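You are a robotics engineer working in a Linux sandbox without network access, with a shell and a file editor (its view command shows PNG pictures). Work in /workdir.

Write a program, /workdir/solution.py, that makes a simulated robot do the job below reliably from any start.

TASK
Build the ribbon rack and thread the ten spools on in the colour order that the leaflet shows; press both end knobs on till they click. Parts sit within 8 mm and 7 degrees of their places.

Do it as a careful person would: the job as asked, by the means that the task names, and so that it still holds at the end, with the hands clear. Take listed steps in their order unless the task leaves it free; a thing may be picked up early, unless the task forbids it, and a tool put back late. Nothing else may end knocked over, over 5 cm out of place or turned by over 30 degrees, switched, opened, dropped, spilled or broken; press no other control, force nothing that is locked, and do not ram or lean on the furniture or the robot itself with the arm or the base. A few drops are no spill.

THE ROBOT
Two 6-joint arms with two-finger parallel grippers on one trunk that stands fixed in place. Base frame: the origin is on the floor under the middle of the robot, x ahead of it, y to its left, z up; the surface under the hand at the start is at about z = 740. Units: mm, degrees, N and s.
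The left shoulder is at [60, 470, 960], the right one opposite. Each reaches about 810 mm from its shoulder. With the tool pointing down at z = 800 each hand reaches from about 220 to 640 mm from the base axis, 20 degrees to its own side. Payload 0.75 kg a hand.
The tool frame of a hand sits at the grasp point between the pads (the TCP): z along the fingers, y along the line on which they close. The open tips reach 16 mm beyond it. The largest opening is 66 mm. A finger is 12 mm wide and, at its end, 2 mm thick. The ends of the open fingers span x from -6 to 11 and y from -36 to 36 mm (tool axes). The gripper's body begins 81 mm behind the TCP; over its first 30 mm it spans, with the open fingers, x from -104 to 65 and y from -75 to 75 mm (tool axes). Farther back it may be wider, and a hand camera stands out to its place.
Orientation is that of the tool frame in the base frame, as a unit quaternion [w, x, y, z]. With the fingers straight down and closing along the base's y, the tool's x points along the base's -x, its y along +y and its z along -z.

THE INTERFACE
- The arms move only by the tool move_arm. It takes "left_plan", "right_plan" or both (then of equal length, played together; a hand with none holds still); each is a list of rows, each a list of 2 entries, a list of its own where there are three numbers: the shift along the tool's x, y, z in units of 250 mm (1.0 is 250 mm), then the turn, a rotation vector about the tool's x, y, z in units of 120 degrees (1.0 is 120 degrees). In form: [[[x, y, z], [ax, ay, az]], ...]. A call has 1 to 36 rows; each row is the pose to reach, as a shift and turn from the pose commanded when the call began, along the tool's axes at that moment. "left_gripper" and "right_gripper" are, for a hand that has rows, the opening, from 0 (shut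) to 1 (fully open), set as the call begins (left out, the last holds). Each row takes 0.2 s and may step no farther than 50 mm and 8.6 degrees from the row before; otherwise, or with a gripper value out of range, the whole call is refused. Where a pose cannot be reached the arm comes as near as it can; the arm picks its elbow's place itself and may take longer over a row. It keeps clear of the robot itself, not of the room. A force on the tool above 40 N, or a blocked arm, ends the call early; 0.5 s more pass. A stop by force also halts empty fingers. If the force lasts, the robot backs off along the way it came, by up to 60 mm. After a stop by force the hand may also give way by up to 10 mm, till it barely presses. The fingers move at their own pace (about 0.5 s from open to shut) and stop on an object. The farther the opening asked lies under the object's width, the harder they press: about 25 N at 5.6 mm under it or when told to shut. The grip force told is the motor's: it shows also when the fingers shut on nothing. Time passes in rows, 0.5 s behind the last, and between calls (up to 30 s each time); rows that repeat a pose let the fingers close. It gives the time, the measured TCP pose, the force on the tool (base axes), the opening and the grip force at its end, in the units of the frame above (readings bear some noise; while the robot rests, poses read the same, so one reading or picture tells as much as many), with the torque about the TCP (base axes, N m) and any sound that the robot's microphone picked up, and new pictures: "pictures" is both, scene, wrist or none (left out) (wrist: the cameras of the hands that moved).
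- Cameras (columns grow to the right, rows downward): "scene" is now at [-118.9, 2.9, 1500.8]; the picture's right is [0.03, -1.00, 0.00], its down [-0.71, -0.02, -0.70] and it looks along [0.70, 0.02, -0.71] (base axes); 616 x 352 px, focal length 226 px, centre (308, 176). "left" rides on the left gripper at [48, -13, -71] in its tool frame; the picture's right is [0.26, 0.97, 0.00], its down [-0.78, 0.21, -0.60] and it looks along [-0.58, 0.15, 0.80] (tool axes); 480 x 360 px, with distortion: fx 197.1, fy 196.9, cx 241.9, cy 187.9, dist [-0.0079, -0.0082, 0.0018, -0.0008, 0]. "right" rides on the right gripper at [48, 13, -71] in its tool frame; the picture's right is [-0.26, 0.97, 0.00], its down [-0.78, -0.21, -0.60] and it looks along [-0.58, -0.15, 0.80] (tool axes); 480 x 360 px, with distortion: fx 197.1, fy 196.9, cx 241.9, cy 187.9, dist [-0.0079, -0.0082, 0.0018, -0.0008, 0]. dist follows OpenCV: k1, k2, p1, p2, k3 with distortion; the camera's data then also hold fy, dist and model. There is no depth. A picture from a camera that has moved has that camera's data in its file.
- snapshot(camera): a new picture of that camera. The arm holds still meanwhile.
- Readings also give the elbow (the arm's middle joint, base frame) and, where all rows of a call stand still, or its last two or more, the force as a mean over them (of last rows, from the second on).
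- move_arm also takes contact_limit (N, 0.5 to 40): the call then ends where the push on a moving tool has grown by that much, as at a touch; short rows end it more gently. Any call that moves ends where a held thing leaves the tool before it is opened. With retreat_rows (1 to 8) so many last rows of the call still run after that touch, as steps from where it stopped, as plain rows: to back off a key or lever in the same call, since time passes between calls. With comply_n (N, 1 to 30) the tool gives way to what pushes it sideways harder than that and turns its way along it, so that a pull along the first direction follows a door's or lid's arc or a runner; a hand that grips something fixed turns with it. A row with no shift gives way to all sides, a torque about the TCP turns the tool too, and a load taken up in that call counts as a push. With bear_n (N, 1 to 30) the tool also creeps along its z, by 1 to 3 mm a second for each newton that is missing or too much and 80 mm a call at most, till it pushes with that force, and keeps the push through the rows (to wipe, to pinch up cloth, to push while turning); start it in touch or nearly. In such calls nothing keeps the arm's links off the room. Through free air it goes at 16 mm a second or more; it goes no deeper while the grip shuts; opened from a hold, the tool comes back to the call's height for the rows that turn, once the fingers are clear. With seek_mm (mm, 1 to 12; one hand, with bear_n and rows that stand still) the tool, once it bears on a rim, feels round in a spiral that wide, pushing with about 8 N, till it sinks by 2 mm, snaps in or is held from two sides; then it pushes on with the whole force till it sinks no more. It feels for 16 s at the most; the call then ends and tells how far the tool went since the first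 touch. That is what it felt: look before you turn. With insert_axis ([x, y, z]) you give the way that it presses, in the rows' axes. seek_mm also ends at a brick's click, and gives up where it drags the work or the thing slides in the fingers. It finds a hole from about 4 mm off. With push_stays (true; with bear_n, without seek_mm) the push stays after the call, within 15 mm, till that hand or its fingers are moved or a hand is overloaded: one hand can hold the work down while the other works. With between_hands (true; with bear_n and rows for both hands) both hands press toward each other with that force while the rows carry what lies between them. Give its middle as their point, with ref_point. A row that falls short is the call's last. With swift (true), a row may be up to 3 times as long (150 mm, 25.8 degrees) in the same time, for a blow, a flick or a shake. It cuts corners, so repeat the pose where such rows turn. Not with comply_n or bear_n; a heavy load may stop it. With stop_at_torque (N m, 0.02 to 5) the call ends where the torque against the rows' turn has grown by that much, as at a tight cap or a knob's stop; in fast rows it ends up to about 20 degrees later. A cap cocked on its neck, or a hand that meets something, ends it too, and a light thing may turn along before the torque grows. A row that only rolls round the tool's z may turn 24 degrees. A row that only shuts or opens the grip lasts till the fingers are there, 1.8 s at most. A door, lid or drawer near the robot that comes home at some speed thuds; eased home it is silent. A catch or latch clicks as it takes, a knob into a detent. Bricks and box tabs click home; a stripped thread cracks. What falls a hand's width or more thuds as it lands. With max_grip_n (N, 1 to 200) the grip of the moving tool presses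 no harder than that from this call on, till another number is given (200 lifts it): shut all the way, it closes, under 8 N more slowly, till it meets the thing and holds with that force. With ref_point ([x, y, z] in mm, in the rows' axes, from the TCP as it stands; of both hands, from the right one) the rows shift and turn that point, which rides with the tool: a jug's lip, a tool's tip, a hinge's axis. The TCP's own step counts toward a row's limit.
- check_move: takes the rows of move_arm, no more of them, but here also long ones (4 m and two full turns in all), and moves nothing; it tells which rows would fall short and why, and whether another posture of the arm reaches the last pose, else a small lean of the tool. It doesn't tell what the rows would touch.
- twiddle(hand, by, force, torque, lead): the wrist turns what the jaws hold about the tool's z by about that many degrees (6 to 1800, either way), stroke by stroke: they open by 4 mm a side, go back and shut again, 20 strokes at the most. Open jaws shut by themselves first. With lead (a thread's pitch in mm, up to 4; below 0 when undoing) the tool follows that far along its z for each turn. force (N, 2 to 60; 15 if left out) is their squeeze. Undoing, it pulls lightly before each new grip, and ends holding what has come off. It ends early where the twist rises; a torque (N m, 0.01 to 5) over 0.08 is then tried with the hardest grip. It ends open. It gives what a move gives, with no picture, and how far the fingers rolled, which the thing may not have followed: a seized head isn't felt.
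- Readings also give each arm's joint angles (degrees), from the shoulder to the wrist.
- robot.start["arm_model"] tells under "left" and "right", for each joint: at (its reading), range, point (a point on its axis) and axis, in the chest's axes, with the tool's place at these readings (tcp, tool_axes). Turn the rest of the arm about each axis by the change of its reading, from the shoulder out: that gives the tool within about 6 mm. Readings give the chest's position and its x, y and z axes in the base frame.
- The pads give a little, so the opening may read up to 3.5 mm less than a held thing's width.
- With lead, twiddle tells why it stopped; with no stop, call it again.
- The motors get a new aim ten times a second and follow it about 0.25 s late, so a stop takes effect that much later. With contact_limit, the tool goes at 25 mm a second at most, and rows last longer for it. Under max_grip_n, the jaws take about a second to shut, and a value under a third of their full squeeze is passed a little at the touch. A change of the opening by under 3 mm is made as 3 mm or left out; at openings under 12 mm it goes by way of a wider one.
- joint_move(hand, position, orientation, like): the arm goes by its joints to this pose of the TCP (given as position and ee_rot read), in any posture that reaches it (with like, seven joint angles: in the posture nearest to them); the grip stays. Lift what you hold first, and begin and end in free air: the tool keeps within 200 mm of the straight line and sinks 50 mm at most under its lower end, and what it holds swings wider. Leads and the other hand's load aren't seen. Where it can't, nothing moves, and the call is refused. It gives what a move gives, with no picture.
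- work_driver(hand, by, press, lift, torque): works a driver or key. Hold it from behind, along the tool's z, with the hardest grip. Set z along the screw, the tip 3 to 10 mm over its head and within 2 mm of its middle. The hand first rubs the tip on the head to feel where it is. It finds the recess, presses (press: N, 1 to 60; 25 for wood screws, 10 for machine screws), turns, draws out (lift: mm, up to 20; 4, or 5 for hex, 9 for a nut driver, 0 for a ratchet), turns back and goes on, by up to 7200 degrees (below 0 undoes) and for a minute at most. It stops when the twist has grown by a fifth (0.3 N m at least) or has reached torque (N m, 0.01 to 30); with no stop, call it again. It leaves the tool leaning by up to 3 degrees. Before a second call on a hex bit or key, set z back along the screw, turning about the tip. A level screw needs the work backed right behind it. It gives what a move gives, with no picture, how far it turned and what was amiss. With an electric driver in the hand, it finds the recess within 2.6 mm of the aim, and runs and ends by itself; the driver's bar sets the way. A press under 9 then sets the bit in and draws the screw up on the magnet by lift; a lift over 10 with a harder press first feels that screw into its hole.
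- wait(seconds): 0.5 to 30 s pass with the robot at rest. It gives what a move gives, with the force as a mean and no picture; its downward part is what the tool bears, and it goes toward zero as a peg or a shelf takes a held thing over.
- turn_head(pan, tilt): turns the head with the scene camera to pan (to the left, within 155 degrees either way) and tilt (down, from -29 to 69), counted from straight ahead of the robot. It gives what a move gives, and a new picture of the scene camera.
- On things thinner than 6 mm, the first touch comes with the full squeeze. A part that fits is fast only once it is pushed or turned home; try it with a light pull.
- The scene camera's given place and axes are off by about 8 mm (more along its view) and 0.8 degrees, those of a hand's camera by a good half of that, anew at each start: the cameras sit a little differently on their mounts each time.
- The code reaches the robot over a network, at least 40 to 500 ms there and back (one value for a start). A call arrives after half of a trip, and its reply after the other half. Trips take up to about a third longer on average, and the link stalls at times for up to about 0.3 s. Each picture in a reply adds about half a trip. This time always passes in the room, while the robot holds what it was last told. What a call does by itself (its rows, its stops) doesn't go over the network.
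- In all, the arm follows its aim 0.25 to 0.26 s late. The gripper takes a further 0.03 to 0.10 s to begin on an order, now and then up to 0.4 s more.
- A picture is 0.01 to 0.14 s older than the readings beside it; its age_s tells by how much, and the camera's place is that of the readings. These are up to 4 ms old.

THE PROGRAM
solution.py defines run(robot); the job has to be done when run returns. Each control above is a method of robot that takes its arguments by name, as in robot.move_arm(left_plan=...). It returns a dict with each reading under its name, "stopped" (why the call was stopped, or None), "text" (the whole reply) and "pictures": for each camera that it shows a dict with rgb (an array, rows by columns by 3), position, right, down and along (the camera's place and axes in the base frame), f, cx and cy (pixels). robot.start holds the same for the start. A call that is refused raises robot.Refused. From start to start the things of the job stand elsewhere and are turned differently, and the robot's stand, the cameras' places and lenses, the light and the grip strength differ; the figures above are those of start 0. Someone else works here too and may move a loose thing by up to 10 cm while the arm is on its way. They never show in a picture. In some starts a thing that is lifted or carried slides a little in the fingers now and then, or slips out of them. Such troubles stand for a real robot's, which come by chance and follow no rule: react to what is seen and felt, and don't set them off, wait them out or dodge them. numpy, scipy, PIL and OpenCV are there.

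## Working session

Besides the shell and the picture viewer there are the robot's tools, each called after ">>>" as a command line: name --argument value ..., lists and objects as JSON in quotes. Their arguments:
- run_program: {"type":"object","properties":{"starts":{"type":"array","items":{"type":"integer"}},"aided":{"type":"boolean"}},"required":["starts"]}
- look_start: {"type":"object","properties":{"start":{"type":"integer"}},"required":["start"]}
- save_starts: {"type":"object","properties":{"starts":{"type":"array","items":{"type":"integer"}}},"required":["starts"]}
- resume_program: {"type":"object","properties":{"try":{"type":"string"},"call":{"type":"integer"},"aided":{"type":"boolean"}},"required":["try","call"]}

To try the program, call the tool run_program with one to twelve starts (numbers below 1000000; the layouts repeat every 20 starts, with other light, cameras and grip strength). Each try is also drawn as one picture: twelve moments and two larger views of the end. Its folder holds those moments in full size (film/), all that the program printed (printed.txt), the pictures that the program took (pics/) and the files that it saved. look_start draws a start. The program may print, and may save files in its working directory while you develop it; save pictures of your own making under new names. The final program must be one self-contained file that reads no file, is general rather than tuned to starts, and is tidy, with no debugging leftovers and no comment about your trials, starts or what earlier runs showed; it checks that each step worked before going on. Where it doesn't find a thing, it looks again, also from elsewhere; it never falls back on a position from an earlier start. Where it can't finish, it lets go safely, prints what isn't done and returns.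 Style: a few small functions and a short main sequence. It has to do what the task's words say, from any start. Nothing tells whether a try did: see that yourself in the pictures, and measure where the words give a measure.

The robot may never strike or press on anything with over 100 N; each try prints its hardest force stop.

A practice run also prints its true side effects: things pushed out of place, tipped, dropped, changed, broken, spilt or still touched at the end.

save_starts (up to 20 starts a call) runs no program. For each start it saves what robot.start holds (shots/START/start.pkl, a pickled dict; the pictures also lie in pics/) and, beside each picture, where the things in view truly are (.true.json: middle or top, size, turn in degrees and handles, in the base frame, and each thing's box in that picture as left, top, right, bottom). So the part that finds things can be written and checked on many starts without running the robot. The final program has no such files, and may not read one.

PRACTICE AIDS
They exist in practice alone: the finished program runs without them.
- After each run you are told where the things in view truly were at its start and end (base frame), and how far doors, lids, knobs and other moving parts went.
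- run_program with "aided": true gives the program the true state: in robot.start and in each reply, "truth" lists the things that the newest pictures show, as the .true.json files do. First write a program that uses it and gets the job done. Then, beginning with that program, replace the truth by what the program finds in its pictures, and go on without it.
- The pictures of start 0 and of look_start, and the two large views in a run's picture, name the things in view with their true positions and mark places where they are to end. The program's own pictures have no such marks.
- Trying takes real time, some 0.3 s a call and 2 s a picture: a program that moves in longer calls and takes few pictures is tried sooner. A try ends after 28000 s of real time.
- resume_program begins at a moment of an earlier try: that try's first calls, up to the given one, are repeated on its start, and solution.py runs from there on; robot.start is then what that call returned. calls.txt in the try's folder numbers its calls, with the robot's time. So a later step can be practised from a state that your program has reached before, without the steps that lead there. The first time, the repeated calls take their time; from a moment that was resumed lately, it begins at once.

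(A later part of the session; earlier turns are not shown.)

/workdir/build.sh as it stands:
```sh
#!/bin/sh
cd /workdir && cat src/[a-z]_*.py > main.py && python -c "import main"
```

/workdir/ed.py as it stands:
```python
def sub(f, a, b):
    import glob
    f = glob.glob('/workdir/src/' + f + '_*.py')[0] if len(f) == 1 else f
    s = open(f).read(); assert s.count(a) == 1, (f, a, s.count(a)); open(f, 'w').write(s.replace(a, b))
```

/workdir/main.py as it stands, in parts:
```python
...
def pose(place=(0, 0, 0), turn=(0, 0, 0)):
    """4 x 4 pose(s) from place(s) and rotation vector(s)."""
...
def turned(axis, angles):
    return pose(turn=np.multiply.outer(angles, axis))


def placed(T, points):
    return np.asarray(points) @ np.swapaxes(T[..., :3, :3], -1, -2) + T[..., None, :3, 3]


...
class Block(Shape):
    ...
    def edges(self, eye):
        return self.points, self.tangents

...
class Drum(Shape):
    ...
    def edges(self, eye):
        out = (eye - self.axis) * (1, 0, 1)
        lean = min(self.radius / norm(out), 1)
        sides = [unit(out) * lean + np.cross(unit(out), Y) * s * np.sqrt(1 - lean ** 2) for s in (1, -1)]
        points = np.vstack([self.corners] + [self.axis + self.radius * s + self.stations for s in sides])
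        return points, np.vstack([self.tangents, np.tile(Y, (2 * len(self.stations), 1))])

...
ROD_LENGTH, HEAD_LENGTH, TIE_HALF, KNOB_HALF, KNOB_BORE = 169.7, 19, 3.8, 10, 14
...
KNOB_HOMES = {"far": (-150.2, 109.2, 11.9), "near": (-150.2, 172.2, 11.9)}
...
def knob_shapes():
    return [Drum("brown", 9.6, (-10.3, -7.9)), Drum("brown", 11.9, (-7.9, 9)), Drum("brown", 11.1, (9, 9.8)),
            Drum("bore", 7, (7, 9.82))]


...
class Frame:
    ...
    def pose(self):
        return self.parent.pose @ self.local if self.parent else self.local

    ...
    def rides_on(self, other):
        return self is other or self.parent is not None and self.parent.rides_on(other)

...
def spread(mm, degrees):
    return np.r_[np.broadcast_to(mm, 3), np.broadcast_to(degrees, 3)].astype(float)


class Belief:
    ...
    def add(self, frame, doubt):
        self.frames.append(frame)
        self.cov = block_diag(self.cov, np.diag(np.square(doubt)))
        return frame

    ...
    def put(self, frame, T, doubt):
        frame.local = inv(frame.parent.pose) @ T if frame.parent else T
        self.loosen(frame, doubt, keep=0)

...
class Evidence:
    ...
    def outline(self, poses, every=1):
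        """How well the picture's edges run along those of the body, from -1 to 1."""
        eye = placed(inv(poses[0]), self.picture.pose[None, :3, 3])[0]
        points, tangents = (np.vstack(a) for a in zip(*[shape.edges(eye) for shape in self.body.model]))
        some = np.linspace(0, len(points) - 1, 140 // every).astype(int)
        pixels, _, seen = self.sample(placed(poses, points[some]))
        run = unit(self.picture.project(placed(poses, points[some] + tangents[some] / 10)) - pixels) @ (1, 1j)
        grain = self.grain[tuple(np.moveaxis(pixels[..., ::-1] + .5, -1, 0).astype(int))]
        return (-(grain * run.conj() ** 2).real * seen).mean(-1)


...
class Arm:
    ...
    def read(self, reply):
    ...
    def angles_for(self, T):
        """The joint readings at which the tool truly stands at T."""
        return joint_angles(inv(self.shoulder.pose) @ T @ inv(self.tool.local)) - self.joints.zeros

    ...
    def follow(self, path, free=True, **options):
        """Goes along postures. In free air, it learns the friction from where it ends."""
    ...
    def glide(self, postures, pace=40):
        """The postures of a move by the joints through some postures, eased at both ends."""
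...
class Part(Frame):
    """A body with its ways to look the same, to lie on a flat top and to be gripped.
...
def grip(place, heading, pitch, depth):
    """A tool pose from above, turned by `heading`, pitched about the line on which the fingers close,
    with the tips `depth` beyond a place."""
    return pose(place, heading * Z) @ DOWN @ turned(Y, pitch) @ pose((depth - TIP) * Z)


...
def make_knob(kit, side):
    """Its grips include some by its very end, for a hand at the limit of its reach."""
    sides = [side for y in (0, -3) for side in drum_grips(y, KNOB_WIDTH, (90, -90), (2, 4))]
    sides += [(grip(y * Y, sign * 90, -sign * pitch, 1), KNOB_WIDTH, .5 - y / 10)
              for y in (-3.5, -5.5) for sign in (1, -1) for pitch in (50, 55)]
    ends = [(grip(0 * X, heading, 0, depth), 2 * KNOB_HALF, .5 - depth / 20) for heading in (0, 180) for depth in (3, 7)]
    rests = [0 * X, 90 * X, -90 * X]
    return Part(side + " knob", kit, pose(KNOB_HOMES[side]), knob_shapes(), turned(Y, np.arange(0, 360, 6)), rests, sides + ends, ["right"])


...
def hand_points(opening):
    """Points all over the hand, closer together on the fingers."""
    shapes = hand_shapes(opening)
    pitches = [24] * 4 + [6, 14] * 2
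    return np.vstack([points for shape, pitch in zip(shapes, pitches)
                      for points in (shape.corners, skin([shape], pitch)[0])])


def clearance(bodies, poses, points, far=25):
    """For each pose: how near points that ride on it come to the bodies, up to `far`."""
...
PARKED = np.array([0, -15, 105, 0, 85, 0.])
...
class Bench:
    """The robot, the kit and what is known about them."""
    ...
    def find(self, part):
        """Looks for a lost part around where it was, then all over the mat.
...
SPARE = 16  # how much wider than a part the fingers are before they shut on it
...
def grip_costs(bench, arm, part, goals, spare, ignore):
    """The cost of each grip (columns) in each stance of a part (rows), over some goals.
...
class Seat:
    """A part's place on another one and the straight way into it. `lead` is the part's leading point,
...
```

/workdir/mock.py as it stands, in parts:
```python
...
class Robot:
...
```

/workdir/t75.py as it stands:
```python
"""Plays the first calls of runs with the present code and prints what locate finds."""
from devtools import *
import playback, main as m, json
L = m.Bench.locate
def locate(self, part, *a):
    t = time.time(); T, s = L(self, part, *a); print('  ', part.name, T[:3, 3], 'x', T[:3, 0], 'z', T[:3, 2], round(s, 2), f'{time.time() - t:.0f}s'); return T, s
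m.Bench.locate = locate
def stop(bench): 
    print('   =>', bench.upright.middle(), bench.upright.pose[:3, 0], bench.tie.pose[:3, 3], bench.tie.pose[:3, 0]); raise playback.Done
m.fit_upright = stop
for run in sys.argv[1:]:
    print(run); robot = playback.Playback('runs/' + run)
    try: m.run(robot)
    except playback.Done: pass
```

```bash
cd /workdir; python - <<'EOF'
from ed import sub
sub('e', '''    world = placed(poses, points).reshape(-1, 3)
''', '''    if len(poses) > 400:
        return np.concatenate([clearance(bodies, half, points, far) for half in np.array_split(poses, 2)])
    world = placed(poses, points).reshape(-1, 3)
''')
EOF
./build.sh; awk 'length > 120 {print FILENAME ":" FNR ": " $0}' src/*.py; python - <<'EOF'
import ast, re, collections
s = open('main.py').read(); t = ast.parse(s)
names = collections.Counter(re.findall(r'[A-Za-z_][A-Za-z_0-9]*', s))
defs = set()
for n in ast.walk(t):
    if isinstance(n, (ast.FunctionDef, ast.ClassDef)): defs.add(n.name)
    if isinstance(n, ast.Name) and isinstance(n.ctx, ast.Store): defs.add(n.id)
    if isinstance(n, ast.Attribute) and isinstance(n.ctx, ast.Store): defs.add(n.attr)
    if isinstance(n, ast.alias): defs.add(n.name)
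print([d for d in defs if names[d] < 2])
for f in ast.walk(t):
    if isinstance(f, ast.FunctionDef):
        used = {n.id for n in ast.walk(f) if isinstance(n, ast.Name) and isinstance(n.ctx, ast.Load)}
        un = [a.arg for a in f.args.args if a.arg not in used and a.arg != 'self'] + [n.id for n in ast.walk(f) if isinstance(n, ast.Name) and isinstance(n.ctx, ast.Store) and n.id not in used and n.id != '_']
        if un: print(f.name, un)
EOF
cat src/a_shapes.py src/b_belief.py
```

```text
src/a_shapes.py:196: COLOUR_ORDER = {"near": ("red", "orange", "yellow", "green", "teal"), "far": ("blue", "purple", "pink", "grey", "black")}
src/c_vision.py:174:             points, tangents = (np.vstack(a) for a in zip(*[s.edges((eye - T[:3, 3]) @ T[:3, :3]) for s in body.shapes]))
src/c_vision.py:191:         self.outward = np.sign(np.minimum(reach[3, keep], 1e4) - np.minimum(reach[0, keep], 1e4)) * (paint[0] != paint[3])[keep]
src/c_vision.py:339:         return sum(np.array([count, count * share]) for body, (count, share) in self.agreement.items() if body.rides_on(part))
src/e_parts.py:61:     ends = [(grip(0 * X, heading, 0, depth), 2 * KNOB_HALF, .5 - depth / 20) for heading in (0, 180) for depth in (3, 7)]
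src/e_parts.py:63:     return Part(side + " knob", kit, pose(KNOB_HOMES[side]), knob_shapes(), turned(Y, np.arange(0, 360, 6)), rests, sides + ends, ["right"])
src/f_bench.py:108:         turns = np.array(list(itertools.product(range(0, 360, 20), range(-60, 51, 10), range(-40, 41, 20), (1, 1.35, 1.8))))
src/f_bench.py:236:         routes += [[np.r_[start[0], PARKED[1:3], start[3:]], np.r_[goal[0], PARKED[1:3], goal[3:]], goal + 10 * up, goal]]
src/h_fitting.py:352:         seat = Seat(bench.tie, bench.upright, tips + (depth - TIE_HALF) * Y, Y, TIE_HALF, depth, 3.5, (0, -6, 6, -12, 12))
src/z_main.py:61:     steps += [(rod.spools[k].name, fit_spool, rod, rod.spools[k]) for k in range(len(far.spools)) for rod in (near, far)]
[]
edges ['eye']
"""Builds the ribbon rack of the leaflet with two arms.

The kit, its parts and both arms form one tree of frames. A Kalman filter fits the edges of their
models to the hand cameras' pictures, which also calibrates the arms. A planner picks hand and grasp
for each part, and each step is checked in new pictures. Units are mm, degrees and N.
"""
import contextlib
import functools
import itertools

import cv2
import numpy as np
from numpy.linalg import inv, norm, solve
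from scipy.linalg import block_diag
from scipy.spatial import ConvexHull
from scipy.spatial.transform import Rotation

# ---------------------------------------------------------------- poses

X, Y, Z = np.eye(3)
RANDOM = np.random.default_rng(0)


def pose(place=(0, 0, 0), turn=(0, 0, 0)):
    """4 x 4 pose(s) from place(s) and rotation vector(s)."""
    place, turn = np.broadcast_arrays(np.asarray(place, float), np.asarray(turn, float))
    T = np.zeros(place.shape[:-1] + (4, 4))
    matrices = Rotation.from_rotvec(np.radians(turn).reshape(-1, 3)).as_matrix()
    T[..., :3, :3] = matrices.reshape(place.shape + (3,))
    T[..., :3, 3] = place
    T[..., 3, 3] = 1
    return T


def stepped(steps):
    """Pose(s) from shift and turn in one vector."""
    return pose(steps[..., :3], steps[..., 3:])


def turned(axis, angles):
    return pose(turn=np.multiply.outer(angles, axis))


def placed(T, points):
    return np.asarray(points) @ np.swapaxes(T[..., :3, :3], -1, -2) + T[..., None, :3, 3]


def gap(A, B):
    """Shift and turn from B to A, along the axes of B."""
    D = inv(B) @ A
    return np.r_[D[:3, 3], Rotation.from_matrix(D[:3, :3]).as_rotvec(degrees=True)]


def unit(v):
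    return v / np.maximum(norm(v, axis=-1, keepdims=True), 1e-9)


def angle(a, b):
    return np.degrees(np.arccos(np.clip(np.sum(unit(a) * unit(b), -1), -1, 1)))


def twists(T):
    """The world twists (6 x 6, mm and rad) of unit shifts and turns along a frame's own axes."""
    R, spin = T[:3, :3], np.radians(T[:3, :3])
    return np.block([[R, np.cross(T[:3, 3], spin.T).T], [np.zeros((3, 3)), spin]])


# ---------------------------------------------------------------- shapes

# Each paint: mean and spread of log(red / green), log(blue / green) and log brightness.
PAINTS = {
    "any": (0, 0, 0, 9, 9, 9),
    "mat": (.09, .22, 0, .03, .05, .45),
    "wood": (.22, -.29, .1, .06, .09, .55),
    "slot": (.27, -.32, -.3, .06, .09, .5),
    "white": (.02, -.02, .4, .04, .05, .45),
    "hole": (.03, -.03, -.5, .2, .2, .8),
    "steel": (.01, .02, .35, .05, .07, .6),
    "brown": (.28, -.16, -.5, .07, .09, .45),
    "bore": (.28, -.1, -2.1, .15, .15, .6),
    "card": (.03, -.02, .4, .07, .08, .6),
    "hand": (0, 0, -1, .1, .1, .6),
    "red": (.95, .03, -.3, .28, .1, .55),
    "orange": (.54, -.68, 0, .12, .25, .55),
    "yellow": (.13, -.95, .15, .07, .3, .6),
    "green": (-.58, -.53, -.1, .17, .16, .55),
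    "teal": (-.75, .04, -.1, .25, .06, .55),
    "blue": (-.38, .55, -.1, .16, .14, .55),
    "purple": (.38, .64, -.1, .12, .15, .55),
    "pink": (.49, .28, .3, .11, .07, .55),
    "grey": (-.02, .04, .2, .045, .05, .45),
    "black": (0, .04, -.75, .06, .07, .45),
}
PAINT = {name: k for k, name in enumerate(PAINTS)}
PAINT_MEAN, PAINT_SPREAD = np.hsplit(np.array(list(PAINTS.values()), float), 2)


class Shape:
    def __init__(self, paint, corners):
        self.paint, self.corners = PAINT[paint], np.array(corners, float)
        self.middle = (self.corners.min(0) + self.corners.max(0)) / 2
        self.bound = norm(self.corners - self.middle, axis=1).max()


class Block(Shape):
    """A convex polyhedron. Its edges carry a sample every `pitch` mm, or none."""

    def __init__(self, paint, corners, pitch=4):
        super().__init__(paint, corners)
        hull = ConvexHull(self.corners)
        self.planes = np.unique(hull.equations.round(6), axis=0)
        self.points, self.tangents = np.zeros((2, 0, 3))
        for face, others in enumerate(hull.neighbors if pitch else []):
            for k, other in enumerate(others):
                if face < other and hull.equations[face, :3] @ hull.equations[other, :3] < .95:
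                    a, b = self.corners[np.delete(hull.simplices[face], k)]
                    count = int(norm(b - a) / pitch) + 1
                    along = (np.arange(count)[:, None] + .5) / count
                    self.points = np.vstack([self.points, a + along * (b - a)])
                    self.tangents = np.vstack([self.tangents, [unit(b - a)] * count])

    def edges(self, eye):
        return self.points, self.tangents

    def hit(self, eye, rays):
        """How far each ray goes to this shape, and which face it meets."""
        slope = rays @ self.planes[:, :3].T + 1e-12
        reach = -(self.planes[:, :3] @ eye + self.planes[:, 3]) / slope
        entries = np.where(slope < 0, reach, -np.inf)
        enter, leave = entries.max(1), np.where(slope > 0, reach, np.inf).min(1)
        return np.where((enter > 0) & (enter < leave), enter, np.inf), entries.argmax(1)

    def distance(self, points):
        return (points @ self.planes[:, :3].T + self.planes[:, 3]).max(-1)


class Drum(Shape):
    """A cylinder whose axis runs along y."""

    def __init__(self, paint, radius, ends, x=0., z=0.):
        self.radius, self.ends, self.axis = radius, ends, np.array([x, 0, z])
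        ring = turned(Y, np.linspace(0, 360, int(12 + radius), endpoint=False))[:, :3, 0]
        super().__init__(paint, np.vstack([self.axis + radius * ring + y * Y for y in ends]))
        self.tangents = np.tile(np.cross(ring, Y), (2, 1))
        self.stations = np.linspace(*ends, int((ends[1] - ends[0]) / 3) + 2)[1:-1, None] * Y

    def edges(self, eye):
        out = (eye - self.axis) * (1, 0, 1)
        lean = min(self.radius / norm(out), 1)
        sides = [unit(out) * lean + np.cross(unit(out), Y) * s * np.sqrt(1 - lean ** 2) for s in (1, -1)]
        points = np.vstack([self.corners] + [self.axis + self.radius * s + self.stations for s in sides])
        return points, np.vstack([self.tangents, np.tile(Y, (2 * len(self.stations), 1))])

    def hit(self, eye, rays):
        flat, start = rays[:, ::2], (eye - self.axis)[::2]
        square = (flat ** 2).sum(1) + 1e-12
        middle = -(flat @ start) / square
        half = middle ** 2 - (start @ start - self.radius ** 2) / square
        chord = np.sqrt(np.maximum(half, 0))
        caps = np.sort((np.array(self.ends) - eye[1]) / (rays[:, 1:2] + 1e-12), 1)
        enter, leave = np.maximum(middle - chord, caps[:, 0]), np.minimum(middle + chord, caps[:, 1])
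        return np.where((half > 0) & (enter > 0) & (enter < leave), enter, np.inf), enter == caps[:, 0]

    def distance(self, points):
        out = norm((points - self.axis)[..., ::2], axis=-1) - self.radius
        return np.maximum(out, np.maximum(self.ends[0] - points[..., 1], points[..., 1] - self.ends[1]))


def box(paint, x, y, z, pitch=4):
    return Block(paint, list(itertools.product(x, y, z)), pitch)


def around(middle, half):
    return middle - half, middle + half


def loft(paint, sections, pitch=None):
    """A block through rectangles, each given as (z, x range, y range)."""
    return Block(paint, [(x, y, z) for z, xs, ys in sections for x in xs for y in ys], pitch)


# ---------------------------------------------------------------- the kit

# The kit's frame lies on the mat under the middle of the slot; y runs along the rods to their heads.
TABLE_HEIGHT, MAT_THICKNESS = 740, 9
MAT = (-224.8, 134.2), (-351, 212.6)
BASE, BASE_TOP = ((-83.8, 83.8), (-152.9, 34.8)), 27.4
SLOT, SLOT_FLOOR = (around(0, 70.55), around(0, 21.35)), 6.5
SPOOL_RAILS = {-170: (-337, -189.2), -87: (-337, -189.2), -4: (-337, -245), 79: (-337, -245)}
ROD_RESTS = [(x, y) for x in (-133.4, -189.4) for y in (-104.2, -1)]
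HOLES, HOLE_HEIGHT, UPRIGHT_HALF, ROD_DROOP = {"far": 43, "near": -43}, 69.2, 21, .8
ROD_LENGTH, HEAD_LENGTH, TIE_HALF, KNOB_HALF, KNOB_BORE = 169.7, 19, 3.8, 10, 14
SPOOL_WIDTH, SPOOL_PLAY, KNOB_WIDTH = 20, 3.3, 24

# The leaflet's colours on each rod, from the upright outward.
COLOUR_ORDER = {"near": ("red", "orange", "yellow", "green", "teal"), "far": ("blue", "purple", "pink", "grey", "black")}

# Where the kit's rails hold each part, which is where it is looked for first.
SPOOL_HOMES = {"green": (-170, -319), "black": (-170, -263), "orange": (-170, -207), "purple": (-87, -319),
               "teal": (-87, -263), "grey": (-87, -207), "yellow": (-4, -319), "blue": (-4, -263),
               "red": (79, -319), "pink": (79, -263)}
ROD_HOMES = {"far": (-133.4, 21.3, 18), "near": (-189.4, 21.3, 18)}
KNOB_HOMES = {"far": (-150.2, 109.2, 11.9), "near": (-150.2, 172.2, 11.9)}
UPRIGHT_HOME, TIE_HOME = (4.8, 93.2, 0), (4.8, 176, 16)


def kit_shapes():
    shapes = [box("mat", *MAT, (-.1, 0), 6)]
    for side in (1, -1):
        shapes += [box("wood", around(x + side * 18.6, 2.9), y, (0, 5.2)) for x, y in SPOOL_RAILS.items()]
        shapes += [box("wood", around(x + side * 8.85, 3.45), around(y, 4.8), (0, 17.8)) for x, y in ROD_RESTS]
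        shapes += [box("wood", around(KNOB_HOMES["far"][0] + side * 12.55, 2.85), (86, 195.6), (0, 4)),
                   box("wood", around(TIE_HOME[0], 25), around(TIE_HOME[1] + side * 7.55, 2.95), (0, 7.9))]
    return shapes


def room_shapes():
    """What the hands keep clear of besides the kit: the table, the leaflets and the kits next to this one."""
    return [box("any", (-260, 400), (-900, 700), (-60, -MAT_THICKNESS), None), box("any", *MAT, (-60, 0), None),
            loft("any", [(-9, (155, 330), (-900, 700)), (250, (275, 330), (-900, 700))]),
            box("any", (-180, 160), (290, 700), (-9, 50), None), box("any", (-180, 160), (-900, -420), (-9, 30), None)]


def within(points, ranges):
    return np.all([(low < points[:, k]) & (points[:, k] < high) for k, (low, high) in enumerate(ranges)], axis=0)


def base_shapes():
    return [box("wood", *BASE, (0, BASE_TOP)), box("slot", *SLOT, around(BASE_TOP, .02))]


def upright_shapes():
    return [box("white", around(0, 69.9), around(0, 20.9), (0, 96.9))] + [
        Drum("hole", 6.2, around(0, 20.92), x, HOLE_HEIGHT) for x in HOLES.values()]


def tie_shapes():
    return [box("white", around(0, 60), around(0, 3.8), around(0, 15.9))] + [
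        Drum("hole", 7.3, around(0, 3.82), x) for x in HOLES.values()]


def rod_shapes():
    return [Drum("steel", 5.5, (-167.7, 0)), Drum("brown", 11.1, (0, .8)), Drum("brown", 11.9, (.8, 16.4)),
            Drum("brown", 9.4, (16.4, 19))]


def knob_shapes():
    return [Drum("brown", 9.6, (-10.3, -7.9)), Drum("brown", 11.9, (-7.9, 9)), Drum("brown", 11.1, (9, 9.8)),
            Drum("bore", 7, (7, 9.82))]


def spool_shapes(colour):
    return [Drum(colour, 22.7, around(0, 8.5)), Drum("card", 24, (-10.1, -8.5)), Drum("card", 24, (8.5, 10.1)),
            Drum(colour, 19.9, around(0, 10.12)), Drum("card", 12, around(0, 10.14)),
            Drum("hole", 8.8, around(0, 10.16))]


# A finger's cross-sections in the tool frame, with y counted outward from its pad.
FINGER = [(16, (-3, 7), (0, 2)), (-20, (-15, 16), (3.7, 17)), (-55, (-29, 28), (7.7, 25)), (-81, (-25, 25), (8.5, 25))]


@functools.cache
def hand_shapes(opening):
    shapes = [box("hand", (-36, 22), around(0, 75), (-110, -81), None),
              box("hand", (-38, 30), around(0, 30), (-225, -110), None),
              box("hand", (-115, -58), around(0, 22), (-148, -88), None),
              box("hand", (40, 66), around(0, 30), (-100, -76), None)]
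    for side in (1, -1):
        sections = [(z, x, side * np.add(y, opening / 2)) for z, x, y in FINGER]
        shapes += [loft("hand", sections[:2]), loft("hand", sections[1:])]
    return shapes


def cast(shapes, eye, rays):
    """For each unit ray: how far it goes to the nearest shape, the paint there and a number for the face."""
    reach, paint, face = np.full(len(rays), np.inf), np.zeros(len(rays), int), np.zeros(len(rays), int)
    for shape in shapes:
        toward = shape.middle - eye
        clear = toward @ toward - shape.bound ** 2
        near = np.flatnonzero(rays @ toward > (np.sqrt(clear) if clear > 0 else -np.inf))
        if len(near):
            length, side = shape.hit(eye, rays[near])
            first = length < reach[near]
            near = near[first]
            reach[near], paint[near], face[near] = length[first], shape.paint, side[first]
    return reach, paint, face


def skin(shapes, pitch):
    """Points on the outside of some shapes, the way that each faces and its paint."""
    corners = np.vstack([shape.corners for shape in shapes])
    low, size = corners.min(0), np.ptp(corners, axis=0)
    counts = np.maximum(np.round(size / pitch), 2)
    grid = np.array(list(itertools.product(*[(np.arange(n) + .5) / n for n in counts]))) * size + low
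    found = []
    for axis, side in itertools.product(range(3), (1, -1)):
        outward = side * np.eye(3)[axis]
        eye = low + size / 2 + 1e5 * outward
        rays = unit(grid[grid[:, axis] == grid[0, axis]] - eye)
        reach, paint, _ = cast(shapes, eye, rays)
        met = np.isfinite(reach)
        area = np.prod(np.delete(size / counts, axis))
        found.append((eye + rays[met] * reach[met, None], np.tile(area * outward, (met.sum(), 1)), paint[met]))
    return [np.concatenate(column) for column in zip(*found)]


# ---------------------------------------------------------------- what is believed

class Frame:
    """A node of the tree. Six numbers of the filter's state correct its pose within its parent."""

    def __init__(self, name, parent, local=np.eye(4), shapes=()):
        self.name, self.parent, self.local, self.shapes = name, parent, local, shapes

    @property
    def pose(self):
        return self.parent.pose @ self.local if self.parent else self.local

    def twists(self):
        return twists(self.pose)

    def correct(self, step):
        self.local = self.local @ stepped(step)

    def rides_on(self, other):
        return self is other or self.parent is not None and self.parent.rides_on(other)

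    def distance(self, points):
        """How far world points lie outside this frame's shapes."""
        points = placed(inv(self.pose), points)
        return np.min([shape.distance(points) for shape in self.shapes], axis=0)


class Camera(Frame):
    """A camera's frame, with the colour casts of its pictures so far."""

    def __init__(self, name, parent, local=np.eye(4)):
        super().__init__(name, parent, local)
        self.casts = []


def spread(mm, degrees):
    return np.r_[np.broadcast_to(mm, 3), np.broadcast_to(degrees, 3)].astype(float)


class Belief:
    """All frames and the covariance of their errors."""

    def __init__(self):
        self.frames, self.cov = [], np.zeros((0, 0))

    def add(self, frame, doubt):
        self.frames.append(frame)
        self.cov = block_diag(self.cov, np.diag(np.square(doubt)))
        return frame

    def span(self, frame):
        start = 6 * self.frames.index(frame)
        return slice(start, start + 6)

    def jacobian(self, frame):
        """The world twist of a frame for each number of the state."""
        J = np.zeros((6, len(self.cov)))
        while frame:
            J[:, self.span(frame)] = frame.twists()
            frame = frame.parent
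        return J

    def relative(self, frame, other):
        """The same as seen from another frame, as shifts and turns along the first one's axes."""
        return solve(twists(frame.pose), self.jacobian(frame) - self.jacobian(other))

    def correct(self, step):
        for frame, part in zip(self.frames, step.reshape(-1, 6)):
            if part.any():
                frame.correct(part)

    def save(self):
        return [dict(vars(frame)) for frame in self.frames]

    def restore(self, saved):
        for frame, values in zip(self.frames, saved):
            vars(frame).update(values)

    def loosen(self, frame, doubt, keep=1., axes=None):
        """Adds doubt about a frame, along its own axes or others, after scaling down the doubt that there was."""
        span = self.span(frame)
        self.cov[span] *= keep
        self.cov[:, span] *= keep
        steps = doubt * (np.eye(6) if axes is None else solve(twists(frame.pose), twists(axes)))
        self.cov[span, span] += steps @ steps.T

    def attach(self, frame, parent):
        """Lets a frame ride on another parent from now on."""
        change = np.eye(len(self.cov))
        change[self.span(frame)] = self.relative(frame, parent)
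        self.cov = change @ self.cov @ change.T
        frame.local, frame.parent = inv(parent.pose) @ frame.pose, parent

    def put(self, frame, T, doubt):
        frame.local = inv(frame.parent.pose) @ T if frame.parent else T
        self.loosen(frame, doubt, keep=0)

    def bodies(self):
        return [frame for frame in self.frames if frame.shapes]


def render(bodies, eye, rays):
    """Casts rays at several bodies: reach, paint and face of what each meets first."""
    nearest = cast([], eye, rays)
    for k, body in enumerate(bodies):
        T = body.pose
        reach, paint, face = cast(body.shapes, (eye - T[:3, 3]) @ T[:3, :3], rays @ T[:3, :3])
        first = reach < nearest[0]
        for whole, part in zip(nearest, (reach, paint, face + 100 * k)):
            whole[first] = part[first]
    return nearest
```

```bash
cd /workdir; cat > p5.py <<'EOF'
from ed import sub
sub('a', '"teal"), "far": ("blue"', '"teal"),\n                "far": ("blue"')
sub('c', '''            points, tangents = (np.vstack(a) for a in zip(*[s.edges((eye - T[:3, 3]) @ T[:3, :3]) for s in body.shapes]))
''', '''            points, tangents = edges_of(body.shapes, (eye - T[:3, 3]) @ T[:3, :3])
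''')
sub('c', '''        points, tangents = (np.vstack(a) for a in zip(*[shape.edges(eye) for shape in self.body.model]))
''', '''        points, tangents = edges_of(self.body.model, eye)
''')
sub('a', '''def skin(shapes, pitch):''', '''def edges_of(shapes, eye):
    """Points on the edges and outlines of some shapes as an eye sees them, and the edges' directions there."""
    return [np.vstack(column) for column in zip(*[shape.edges(eye) for shape in shapes])]


def skin(shapes, pitch):''')
sub('c', '''        self.outward = np.sign(np.minimum(reach[3, keep], 1e4) - np.minimum(reach[0, keep], 1e4)) * (paint[0] != paint[3])[keep]
''', '''        self.outward = (np.sign(np.minimum(reach[3], 1e4) - np.minimum(reach[0], 1e4)) * (paint[0] != paint[3]))[keep]
''')
sub('c', '''        return sum(np.array([count, count * share]) for body, (count, share) in self.agreement.items() if body.rides_on(part))
''', '''        return sum(np.array([count, count * share])
                   for body, (count, share) in self.agreement.items() if body.rides_on(part))
''')
sub('e', '''    ends = [(grip(0 * X, heading, 0, depth), 2 * KNOB_HALF, .5 - depth / 20) for heading in (0, 180) for depth in (3, 7)]
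    rests = [0 * X, 90 * X, -90 * X]
    return Part(side + " knob", kit, pose(KNOB_HOMES[side]), knob_shapes(), turned(Y, np.arange(0, 360, 6)), rests, sides + ends, ["right"])
''', '''    ends = [(grip(0 * X, heading, 0, depth), 2 * KNOB_HALF, .5 - depth / 20)
            for heading in (0, 180) for depth in (3, 7)]
    rolls, rests = turned(Y, np.arange(0, 360, 6)), [0 * X, 90 * X, -90 * X]
    return Part(side + " knob", kit, pose(KNOB_HOMES[side]), knob_shapes(), rolls, rests, sides + ends, ["right"])
''')
sub('e', '''    """Its grips include some by its very end, for a hand at the limit of its reach."""
''', '''    """The right hand fits it, since only the left one reaches a rod's head. Some grips are by its very end,
    for a hand at the limit of its reach."""
''')
sub('f', '''        turns = np.array(list(itertools.product(range(0, 360, 20), range(-60, 51, 10), range(-40, 41, 20), (1, 1.35, 1.8))))
''', '''        turns = combinations(range(0, 360, 20), range(-60, 51, 10), range(-40, 41, 20), (1, 1.35, 1.8))
''')
sub('a', '''def unit(v):''', '''def combinations(*choices):
    return np.array(list(itertools.product(*choices)))


def unit(v):''')
sub('f', '''        routes += [[np.r_[start[0], PARKED[1:3], start[3:]], np.r_[goal[0], PARKED[1:3], goal[3:]], goal + 10 * up, goal]]
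''', '''        routes += [[np.r_[end[0], PARKED[1:3], end[3:]] for end in (start, goal)] + [goal + 10 * up, goal]]
''')
sub('h', '''        seat = Seat(bench.tie, bench.upright, tips + (depth - TIE_HALF) * Y, Y, TIE_HALF, depth, 3.5, (0, -6, 6, -12, 12))
''', '''        place = tips + (depth - TIE_HALF) * Y
        seat = Seat(bench.tie, bench.upright, place, Y, TIE_HALF, depth, 3.5, leans=(0, -6, 6, -12, 12))
''')
sub('z', '''    steps += [(rod.spools[k].name, fit_spool, rod, rod.spools[k]) for k in range(len(far.spools)) for rod in (near, far)]
''', '''    for pair in zip(near.spools, far.spools):
        steps += [(spool.name, fit_spool, rod, spool) for rod, spool in zip((near, far), pair)]
''')
import re, glob
for f in glob.glob('src/*.py'):
    s = open(f).read()
    head, sep, tail = s.partition('def unit(v):') if 'a_shapes' in f else ('', '', s)
    out = []
    for line in tail.split('\n'):
        k = line.find('np.array(list(itertools.product(')
        if k >= 0:
            start = k + len('np.array(list(itertools.product('); d = 1; j = start
            while d: d += (line[j] == '(') - (line[j] == ')'); j += 1
            assert line[j:j+2] == '))', line
            line = line[:k] + 'combinations(' + line[start:j] + line[j+2:]; print(line)
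        out.append(line)
    open(f, 'w').write(head + sep + '\n'.join(out))
EOF
python p5.py; ./build.sh; awk 'length > 120 {print FILENAME ":" FNR ": " $0}' src/*.py; OMP_NUM_THREADS=1 NOISE=0.7 python mock.py 6,12,3 > m1.txt 2>&1 & OMP_NUM_THREADS=1 NOISE=0.7 python mock.py 9,15 > m2.txt 2>&1;  python t75.py 048_start3005 2>&1 | tail -5; wait; grep -h 'FAIL\|calls\|Error\|knob' m1.txt m2.txt | cut -c1-250
```

```text
    turns = combinations(range(0, 360, 10), (0, 15, 30, 40, 50, 60), range(0, 360, 30))
    tips = combinations(FINGER[0][1], (-2, 2), [TIP])
    turns = combinations(range(0, 360, 10), range(0, 61, 5), (90, 270))
    grid = combinations(*[(np.arange(n) + .5) / n for n in counts]) * size + low
    places = combinations((300, 370, 440), (-60, 0, 60), (900, 950))
        grid = combinations(range(350, 750, 20), range(-200, 500, 20), [self.kit.pose[2, 3]])
048_start3005
   upright [528.55 347.61 750.43] x [-1.  0. -0.] z [-0.   -0.01  1.  ] 0.94 3s
   tie bar [529.01 429.48 765.39] x [-1.    0.01  0.01] z [ 0.01 -0.    1.  ] 0.93 8s
   tie bar [528.63 429.68 765.67] x [ 1. -0. -0.] z [0. 0. 1.] 0.93 7s
   => [528.72 346.81 797.94] [-1.  0. -0.] [528.51 430.03 765.34] [1.   0.   0.02]
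6 pink spool FAILURE no hand reaches there pick choose
12 far knob L:w20,z[-0.30.-1.] stinf R:w24,z[0.30.9-0.2] st0.2 clampL z[ 0.  -0.6 -0.8] at[ 0. 15.  7.] strain0.0 q[51. 60.] sqR z[ 0.3  0.3 -0.9] x[ 0.  -1.  -0.3] at[ -1.  -3. -11.] strain0.1 q[ 40.  58.  42.   1.  57. -51.] (33s)
12 near knob L:w20,z[-0.30.-1.] stinf R:w24,z[-0.1.-0.1] st0.1 clampL z[ 0.  -0.6 -0.8] at[ 0. 15.  7.] strain0.0 q[36. 88.] sqR z[ 0.   0.3 -1. ] x[ 0.  -1.  -0.3] at[ -2.  -3. -13.] strain0.0 q[ 42.  49.  57.  12.  62. -53.] (45s)
12 calls 494
3 far knob L:w20,z[-0.30.-1.] stinf R:w24,z[-0.1.-0.1] st0.1 clampL z[ 0.  -0.6 -0.8] at[ 0. 15.  7.] strain0.0 q[42. 78.] sqR z[ 0.2  0.3 -0.9] x[ 0.1 -1.  -0.3] at[ -2.  -3. -11.] strain0.0 q[ 41.  51.  55.   7.  55. -54.] (33s)
3 near knob L:w20,z[-0.30.-1.] stinf R:w24,z[0.30.9-0.2] st0.1 clampL z[ 0.  -0.6 -0.8] at[ 0. 15.  7.] strain0.0 q[ 30. 101.] sqR z[-0.1  0.3 -1. ] x[-0.  -1.  -0.3] at[ -0.  -3. -11.] strain0.0 q[ 44.  45.  65.  16.  63. -52.] (47s)
3 calls 466
9 far knob L:w20,z[-0.30.-1.] stinf R:w24,z[-0.30.9-0.3] st0.6 clampL z[ 0.2 -0.5 -0.9] at[-1. 14.  8.] strain0.0 q[52. 57.] sqR z[ 0.7  0.3 -0.7] x[-0.2  1.   0.2] at[  2.  -6. -13.] strain0.5 q[ 45.  65.  37. -26.  38. 145.] (26s)
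9 near knob L:w20,z[-0.3-0.-1.] stinf R:w24,z[-0.1.-0.1] st0.1 clampL z[-0.  -0.6 -0.8] at[ 0. 15.  7.] strain0.0 q[41. 80.] sqR z[ 0.4  0.3 -0.9] x[ 0.1 -1.  -0.3] at[ -2.  -3. -11.] strain0.0 q[ 47.  55.  50.  -8.  46. -42.] (35s)
9 calls 480
15 far knob L:w20,z[-0.30.-1.] stinf R:w24,z[0.20.9-0.3] st0.6 clampL z[-0.  -0.6 -0.8] at[ 0. 15.  7.] strain0.0 q[35. 91.] sqR z[ 0.5  0.5 -0.7] x[-0.3  0.9  0.4] at[ -2. -10. -11.] strain0.2 q[ 53.  62.  43. -10.  30. 140.] (23s)
15 near knob L:w20,z[-0.30.-1.] stinf R:w24,z[0.30.9-0.2] st0.2 clampL z[-0.  -0.6 -0.8] at[ 0. 15.  7.] strain0.0 q[ 23. 114.] sqR z[ 0.6  0.3 -0.8] x[ 0.2 -1.  -0.2] at[ -2.  -3. -12.] strain0.0 q[ 64.  59.  45. -31.  48. -17.] (28s)
15 calls 502
```

```bash
cd /workdir; grep '^6 ' m1.txt | cut -c1-200; grep -A12 '^== pick pink' runs/048_start300[56]/log.txt runs/047_start200[56]/log.txt | grep 'choose\|shut_on\| r n' | cut -c1-200 | head -40
cat > t79.py <<'EOF'
from devtools import *
import main as m, mock, sys
from main import *
robot = mock.Robot(6); b = Bench(robot)
for arm in b.arms: arm.follow(arm.glide([PARKED]))
for dx, dy in ((0, 0), (4, 4), (-4, -4)):
  b.belief.put(b.kit, pose((525.25 + dx, 257.85 + dy, 749)), spread(0, 0))
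  part = b.rods[0].spools[2]
  for p in (b.rods[1].spools[0], b.rods[1].spools[1], b.rods[1].spools[2], b.rods[0].spools[0], b.rods[0].spools[1]): p.shapes = ()
  stances = part.pose @ part.symmetries
  for arm in b.arms:
    take = grip_costs(b, arm, part, [pose(40 * Z) @ stances, stances], SPARE, [arm.other.tool])
    T = stances[:, None] @ part.grips
    for k in np.argsort(take, axis=None)[:8]:
        i, j = np.unravel_index(k, take.shape)
        if np.isfinite(take[i, j]): print(dx, arm.side, round(take[i, j], 1), round(part.costs[j], 1), part.widths[j], 'z', T[i, j][:3, 2], 'q', arm.angles_for(T[i, j]).round(1), 'rails', clearance([b.rails], T[i, j][None], hand_points(round(part.widths[j])), 10).round(1))
EOF
python t79.py
```

```text
6 upright L:w42,z[-0.-0.-1.] st0.0 viewR:342[0.30.7-0.6] (1s)
6 far rod L:w11,z[0.-0.-1.] viewR:190[0.0.4-0.9] st0.1 (3s)
6 near rod L:w11,z[-0.-0.-1.] viewR:190[-0.0.5-0.9] st0.1 (3s)
6 red spool R:w47,z[0.20.5-0.8] st1.2 (2s)
6 blue spool L:w47,z[0.3-0.3-0.9] st0.1 (2s)
6 orange spool L:w47,z[0.-0.-1.] st0.7 (3s)
6 purple spool L:w47,z[0.-0.5-0.9] st0.8 (2s)
6 yellow spool L:w47,z[0.2-0.5-0.8] st0.8 (3s)
6 pink spool FAILURE no hand reaches there pick choose
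runs/048_start3005/log.txt-  choose 0.4s left tool z [ 0.43 -0.5  -0.75] x [ 0.25  0.87 -0.43] at [-5.63  6.5   9.75]
runs/048_start3005/log.txt-   [321] r n35 miss [ 1.2  1.4 -0. ] q [  0. -15. 105.   0.  84.   0.] F [7.  1.8 3. ] open 61.3
runs/048_start3006/log.txt-  choose 0.6s left tool z [ 0.43 -0.5  -0.75] x [ 0.25  0.87 -0.43] at [-5.63  6.5   9.75]
runs/048_start3006/log.txt-  [283-290] shut_on ('left', 'pink spool', 45.9, array([ 0.43, -0.5 , -0.75]))
runs/047_start2005/log.txt-  choose 0.5s left tool z [ 0.43 -0.5  -0.75] x [ 0.25  0.87 -0.43] at [-5.63  6.5   9.75]
runs/047_start2005/log.txt-   [399] r n29 miss [-0.5  0.5  0.7] q [  0. -15. 105.   0.  85.   0.] F [7.6 1.  3. ] open 60.4
runs/047_start2006/log.txt-  choose 0.6s left tool z [ 0.43 -0.5  -0.75] x [ 0.25  0.87 -0.43] at [-5.63  6.5   9.75]
runs/047_start2006/log.txt-   [310] r n29 miss [-0.6  0.1 -0.1] q [ -0. -15. 105.   0.  85.  -0.] F [7.6 1.3 2.7] open 61.4
runs/047_start2006/log.txt-  [311-315] shut_on ('left', 'pink spool', 45.9, array([ 0.43, -0.5 , -0.75]))
0 left 1.4 1.2 47 z [ 0.43 -0.5  -0.75] q [ -39.2   66.3   42.   -12.6   31.4 -112.6] rails [1.9]
0 left 2.0 1.2 47 z [ 0.43 -0.5  -0.75] q [-39.2  66.3  42.  -12.6  31.4  67.4] rails [0.2]
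0 left 2.5 1.4 47 z [ 0.35 -0.71 -0.61] q [-34.7  65.8  48.9 -55.   27.7 109.5] rails [-0.7]
0 right 1.3 1.2 47 z [ 0.43  0.5  -0.75] q [ 38.4  64.2  46.2  14.5  29.4 110.2] rails [1.9]
0 right 1.8 1.2 47 z [ 0.43  0.5  -0.75] q [ 38.4  64.2  46.2  14.5  29.4 -69.8] rails [0.2]
0 right 2.4 1.4 47 z [ 0.35  0.71 -0.61] q [  33.8   64.3   52.1   58.1   27.4 -113.4] rails [-0.7]
4 left 1.5 1.2 47 z [ 0.43 -0.5  -0.75] q [ -38.6   66.5   41.5  -13.2   31.7 -111.7] rails [1.9]
4 left 2.0 1.2 47 z [ 0.43 -0.5  -0.75] q [-38.6  66.5  41.5 -13.2  31.7  68.3] rails [0.2]
4 left 2.5 1.4 47 z [ 0.35 -0.71 -0.61] q [-34.1  66.1  48.3 -54.9  28.3 109.6] rails [-0.7]
4 right 1.4 1.2 47 z [ 0.43  0.5  -0.75] q [ 38.5  66.   42.5  13.6  31.3 111.2] rails [1.9]
4 right 2.0 1.2 47 z [ 0.43  0.5  -0.75] q [ 38.5  66.   42.5  13.6  31.3 -68.8] rails [0.2]
4 right 2.4 1.4 47 z [ 0.35  0.71 -0.61] q [  33.9   65.8   49.    55.5   28.2 -110.4] rails [-0.7]
-4 left 1.4 1.2 47 z [ 0.43 -0.5  -0.75] q [ -39.7   66.1   42.4  -12.    31.1 -113.5] rails [1.9]
-4 left 2.0 1.2 47 z [ 0.43 -0.5  -0.75] q [-39.7  66.1  42.4 -12.   31.1  66.5] rails [0.2]
-4 left 2.5 1.4 47 z [ 0.35 -0.71 -0.61] q [-35.2  65.6  49.5 -55.2  27.1 109.4] rails [-0.7]
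-4 right 1.2 1.2 47 z [ 0.43  0.5  -0.75] q [ 38.3  62.6  49.6  15.4  27.8 109.1] rails [1.9]
-4 right 1.8 1.2 47 z [ 0.43  0.5  -0.75] q [ 38.3  62.6  49.6  15.4  27.8 -70.9] rails [0.2]
-4 right 2.3 1.4 47 z [ 0.35  0.71 -0.61] q [  33.7   62.9   55.    60.8   26.7 -116.4] rails [-0.7]
```

```bash
cd /workdir; python - <<'EOF'
from ed import sub
sub('g', "take[good] += np.where(room < 2.5, np.inf, 0)", "take[good] += np.where(room < 1, np.inf, 3 * (room < 2.5))")
EOF
./build.sh; OMP_NUM_THREADS=1 NOISE=0.7 python mock.py 6,5,7,15,0,1,2,10,18,4 0 13 > m1.txt 2>&1 & OMP_NUM_THREADS=1 NOISE=0.7 python mock.py 9,14,17,12,3,19,8,11,13,16 0 13 > m2.txt 2>&1; wait; grep -h 'FAIL\|calls\|Error\|TIGHT\|NOVIEW' m1.txt m2.txt | cut -c1-250; grep -h 'spool' m1.txt m2.txt | awk '{n[$1]+=gsub(/:w/,"")} END{for(k in n) printf "%s:%d ", k, n[k]}'; grep -h 'st[3-9]\|stinf.*stinf' m1.txt m2.txt | cut -c1-200
```

```text
6 calls 381
5 calls 380
7 calls 373
15 calls 383
0 calls 371
1 calls 385
2 calls 367
10 calls 370
18 calls 370
4 calls 371
9 calls 397
14 calls 382
17 calls 382
12 calls 381
3 calls 371
19 calls 370
8 calls 373
11 calls 369
13 calls 371
16 calls 371
0:10 1:10 2:10 3:10 4:10 5:11 6:11 7:10 8:10 9:12 10:10 11:10 12:10 13:10 14:10 15:10 16:10 17:10 18:10 19:10 15 tie bar L:w32,z[0.0.-1.] stinf/0 R:w32,z[-0.31.0.] st3.3/1 viewL:200[0.20.-1.] (10s)
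4 tie bar L:w7.6,z[-0.50.1-0.9] st3.1/1 (7s)
9 pink spool R:w20,z[0.70.-0.7] stinf L:w47,z[0.-0.7-0.7] stinf R:w47,z[0.0.9-0.4] st2.6 (8s)
9 grey spool R:w47,z[-0.0.7-0.7] st3.0 (2s)
9 black spool R:w47,z[0.0.7-0.7] st3.1 (2s)
9 tie bar L:w7.6,z[0.60.-0.8] stinf/0 R:w7.6,z[-0.21.0.1] st4.4/4 viewL:200[0.2-0.1-1.] (8s)
```

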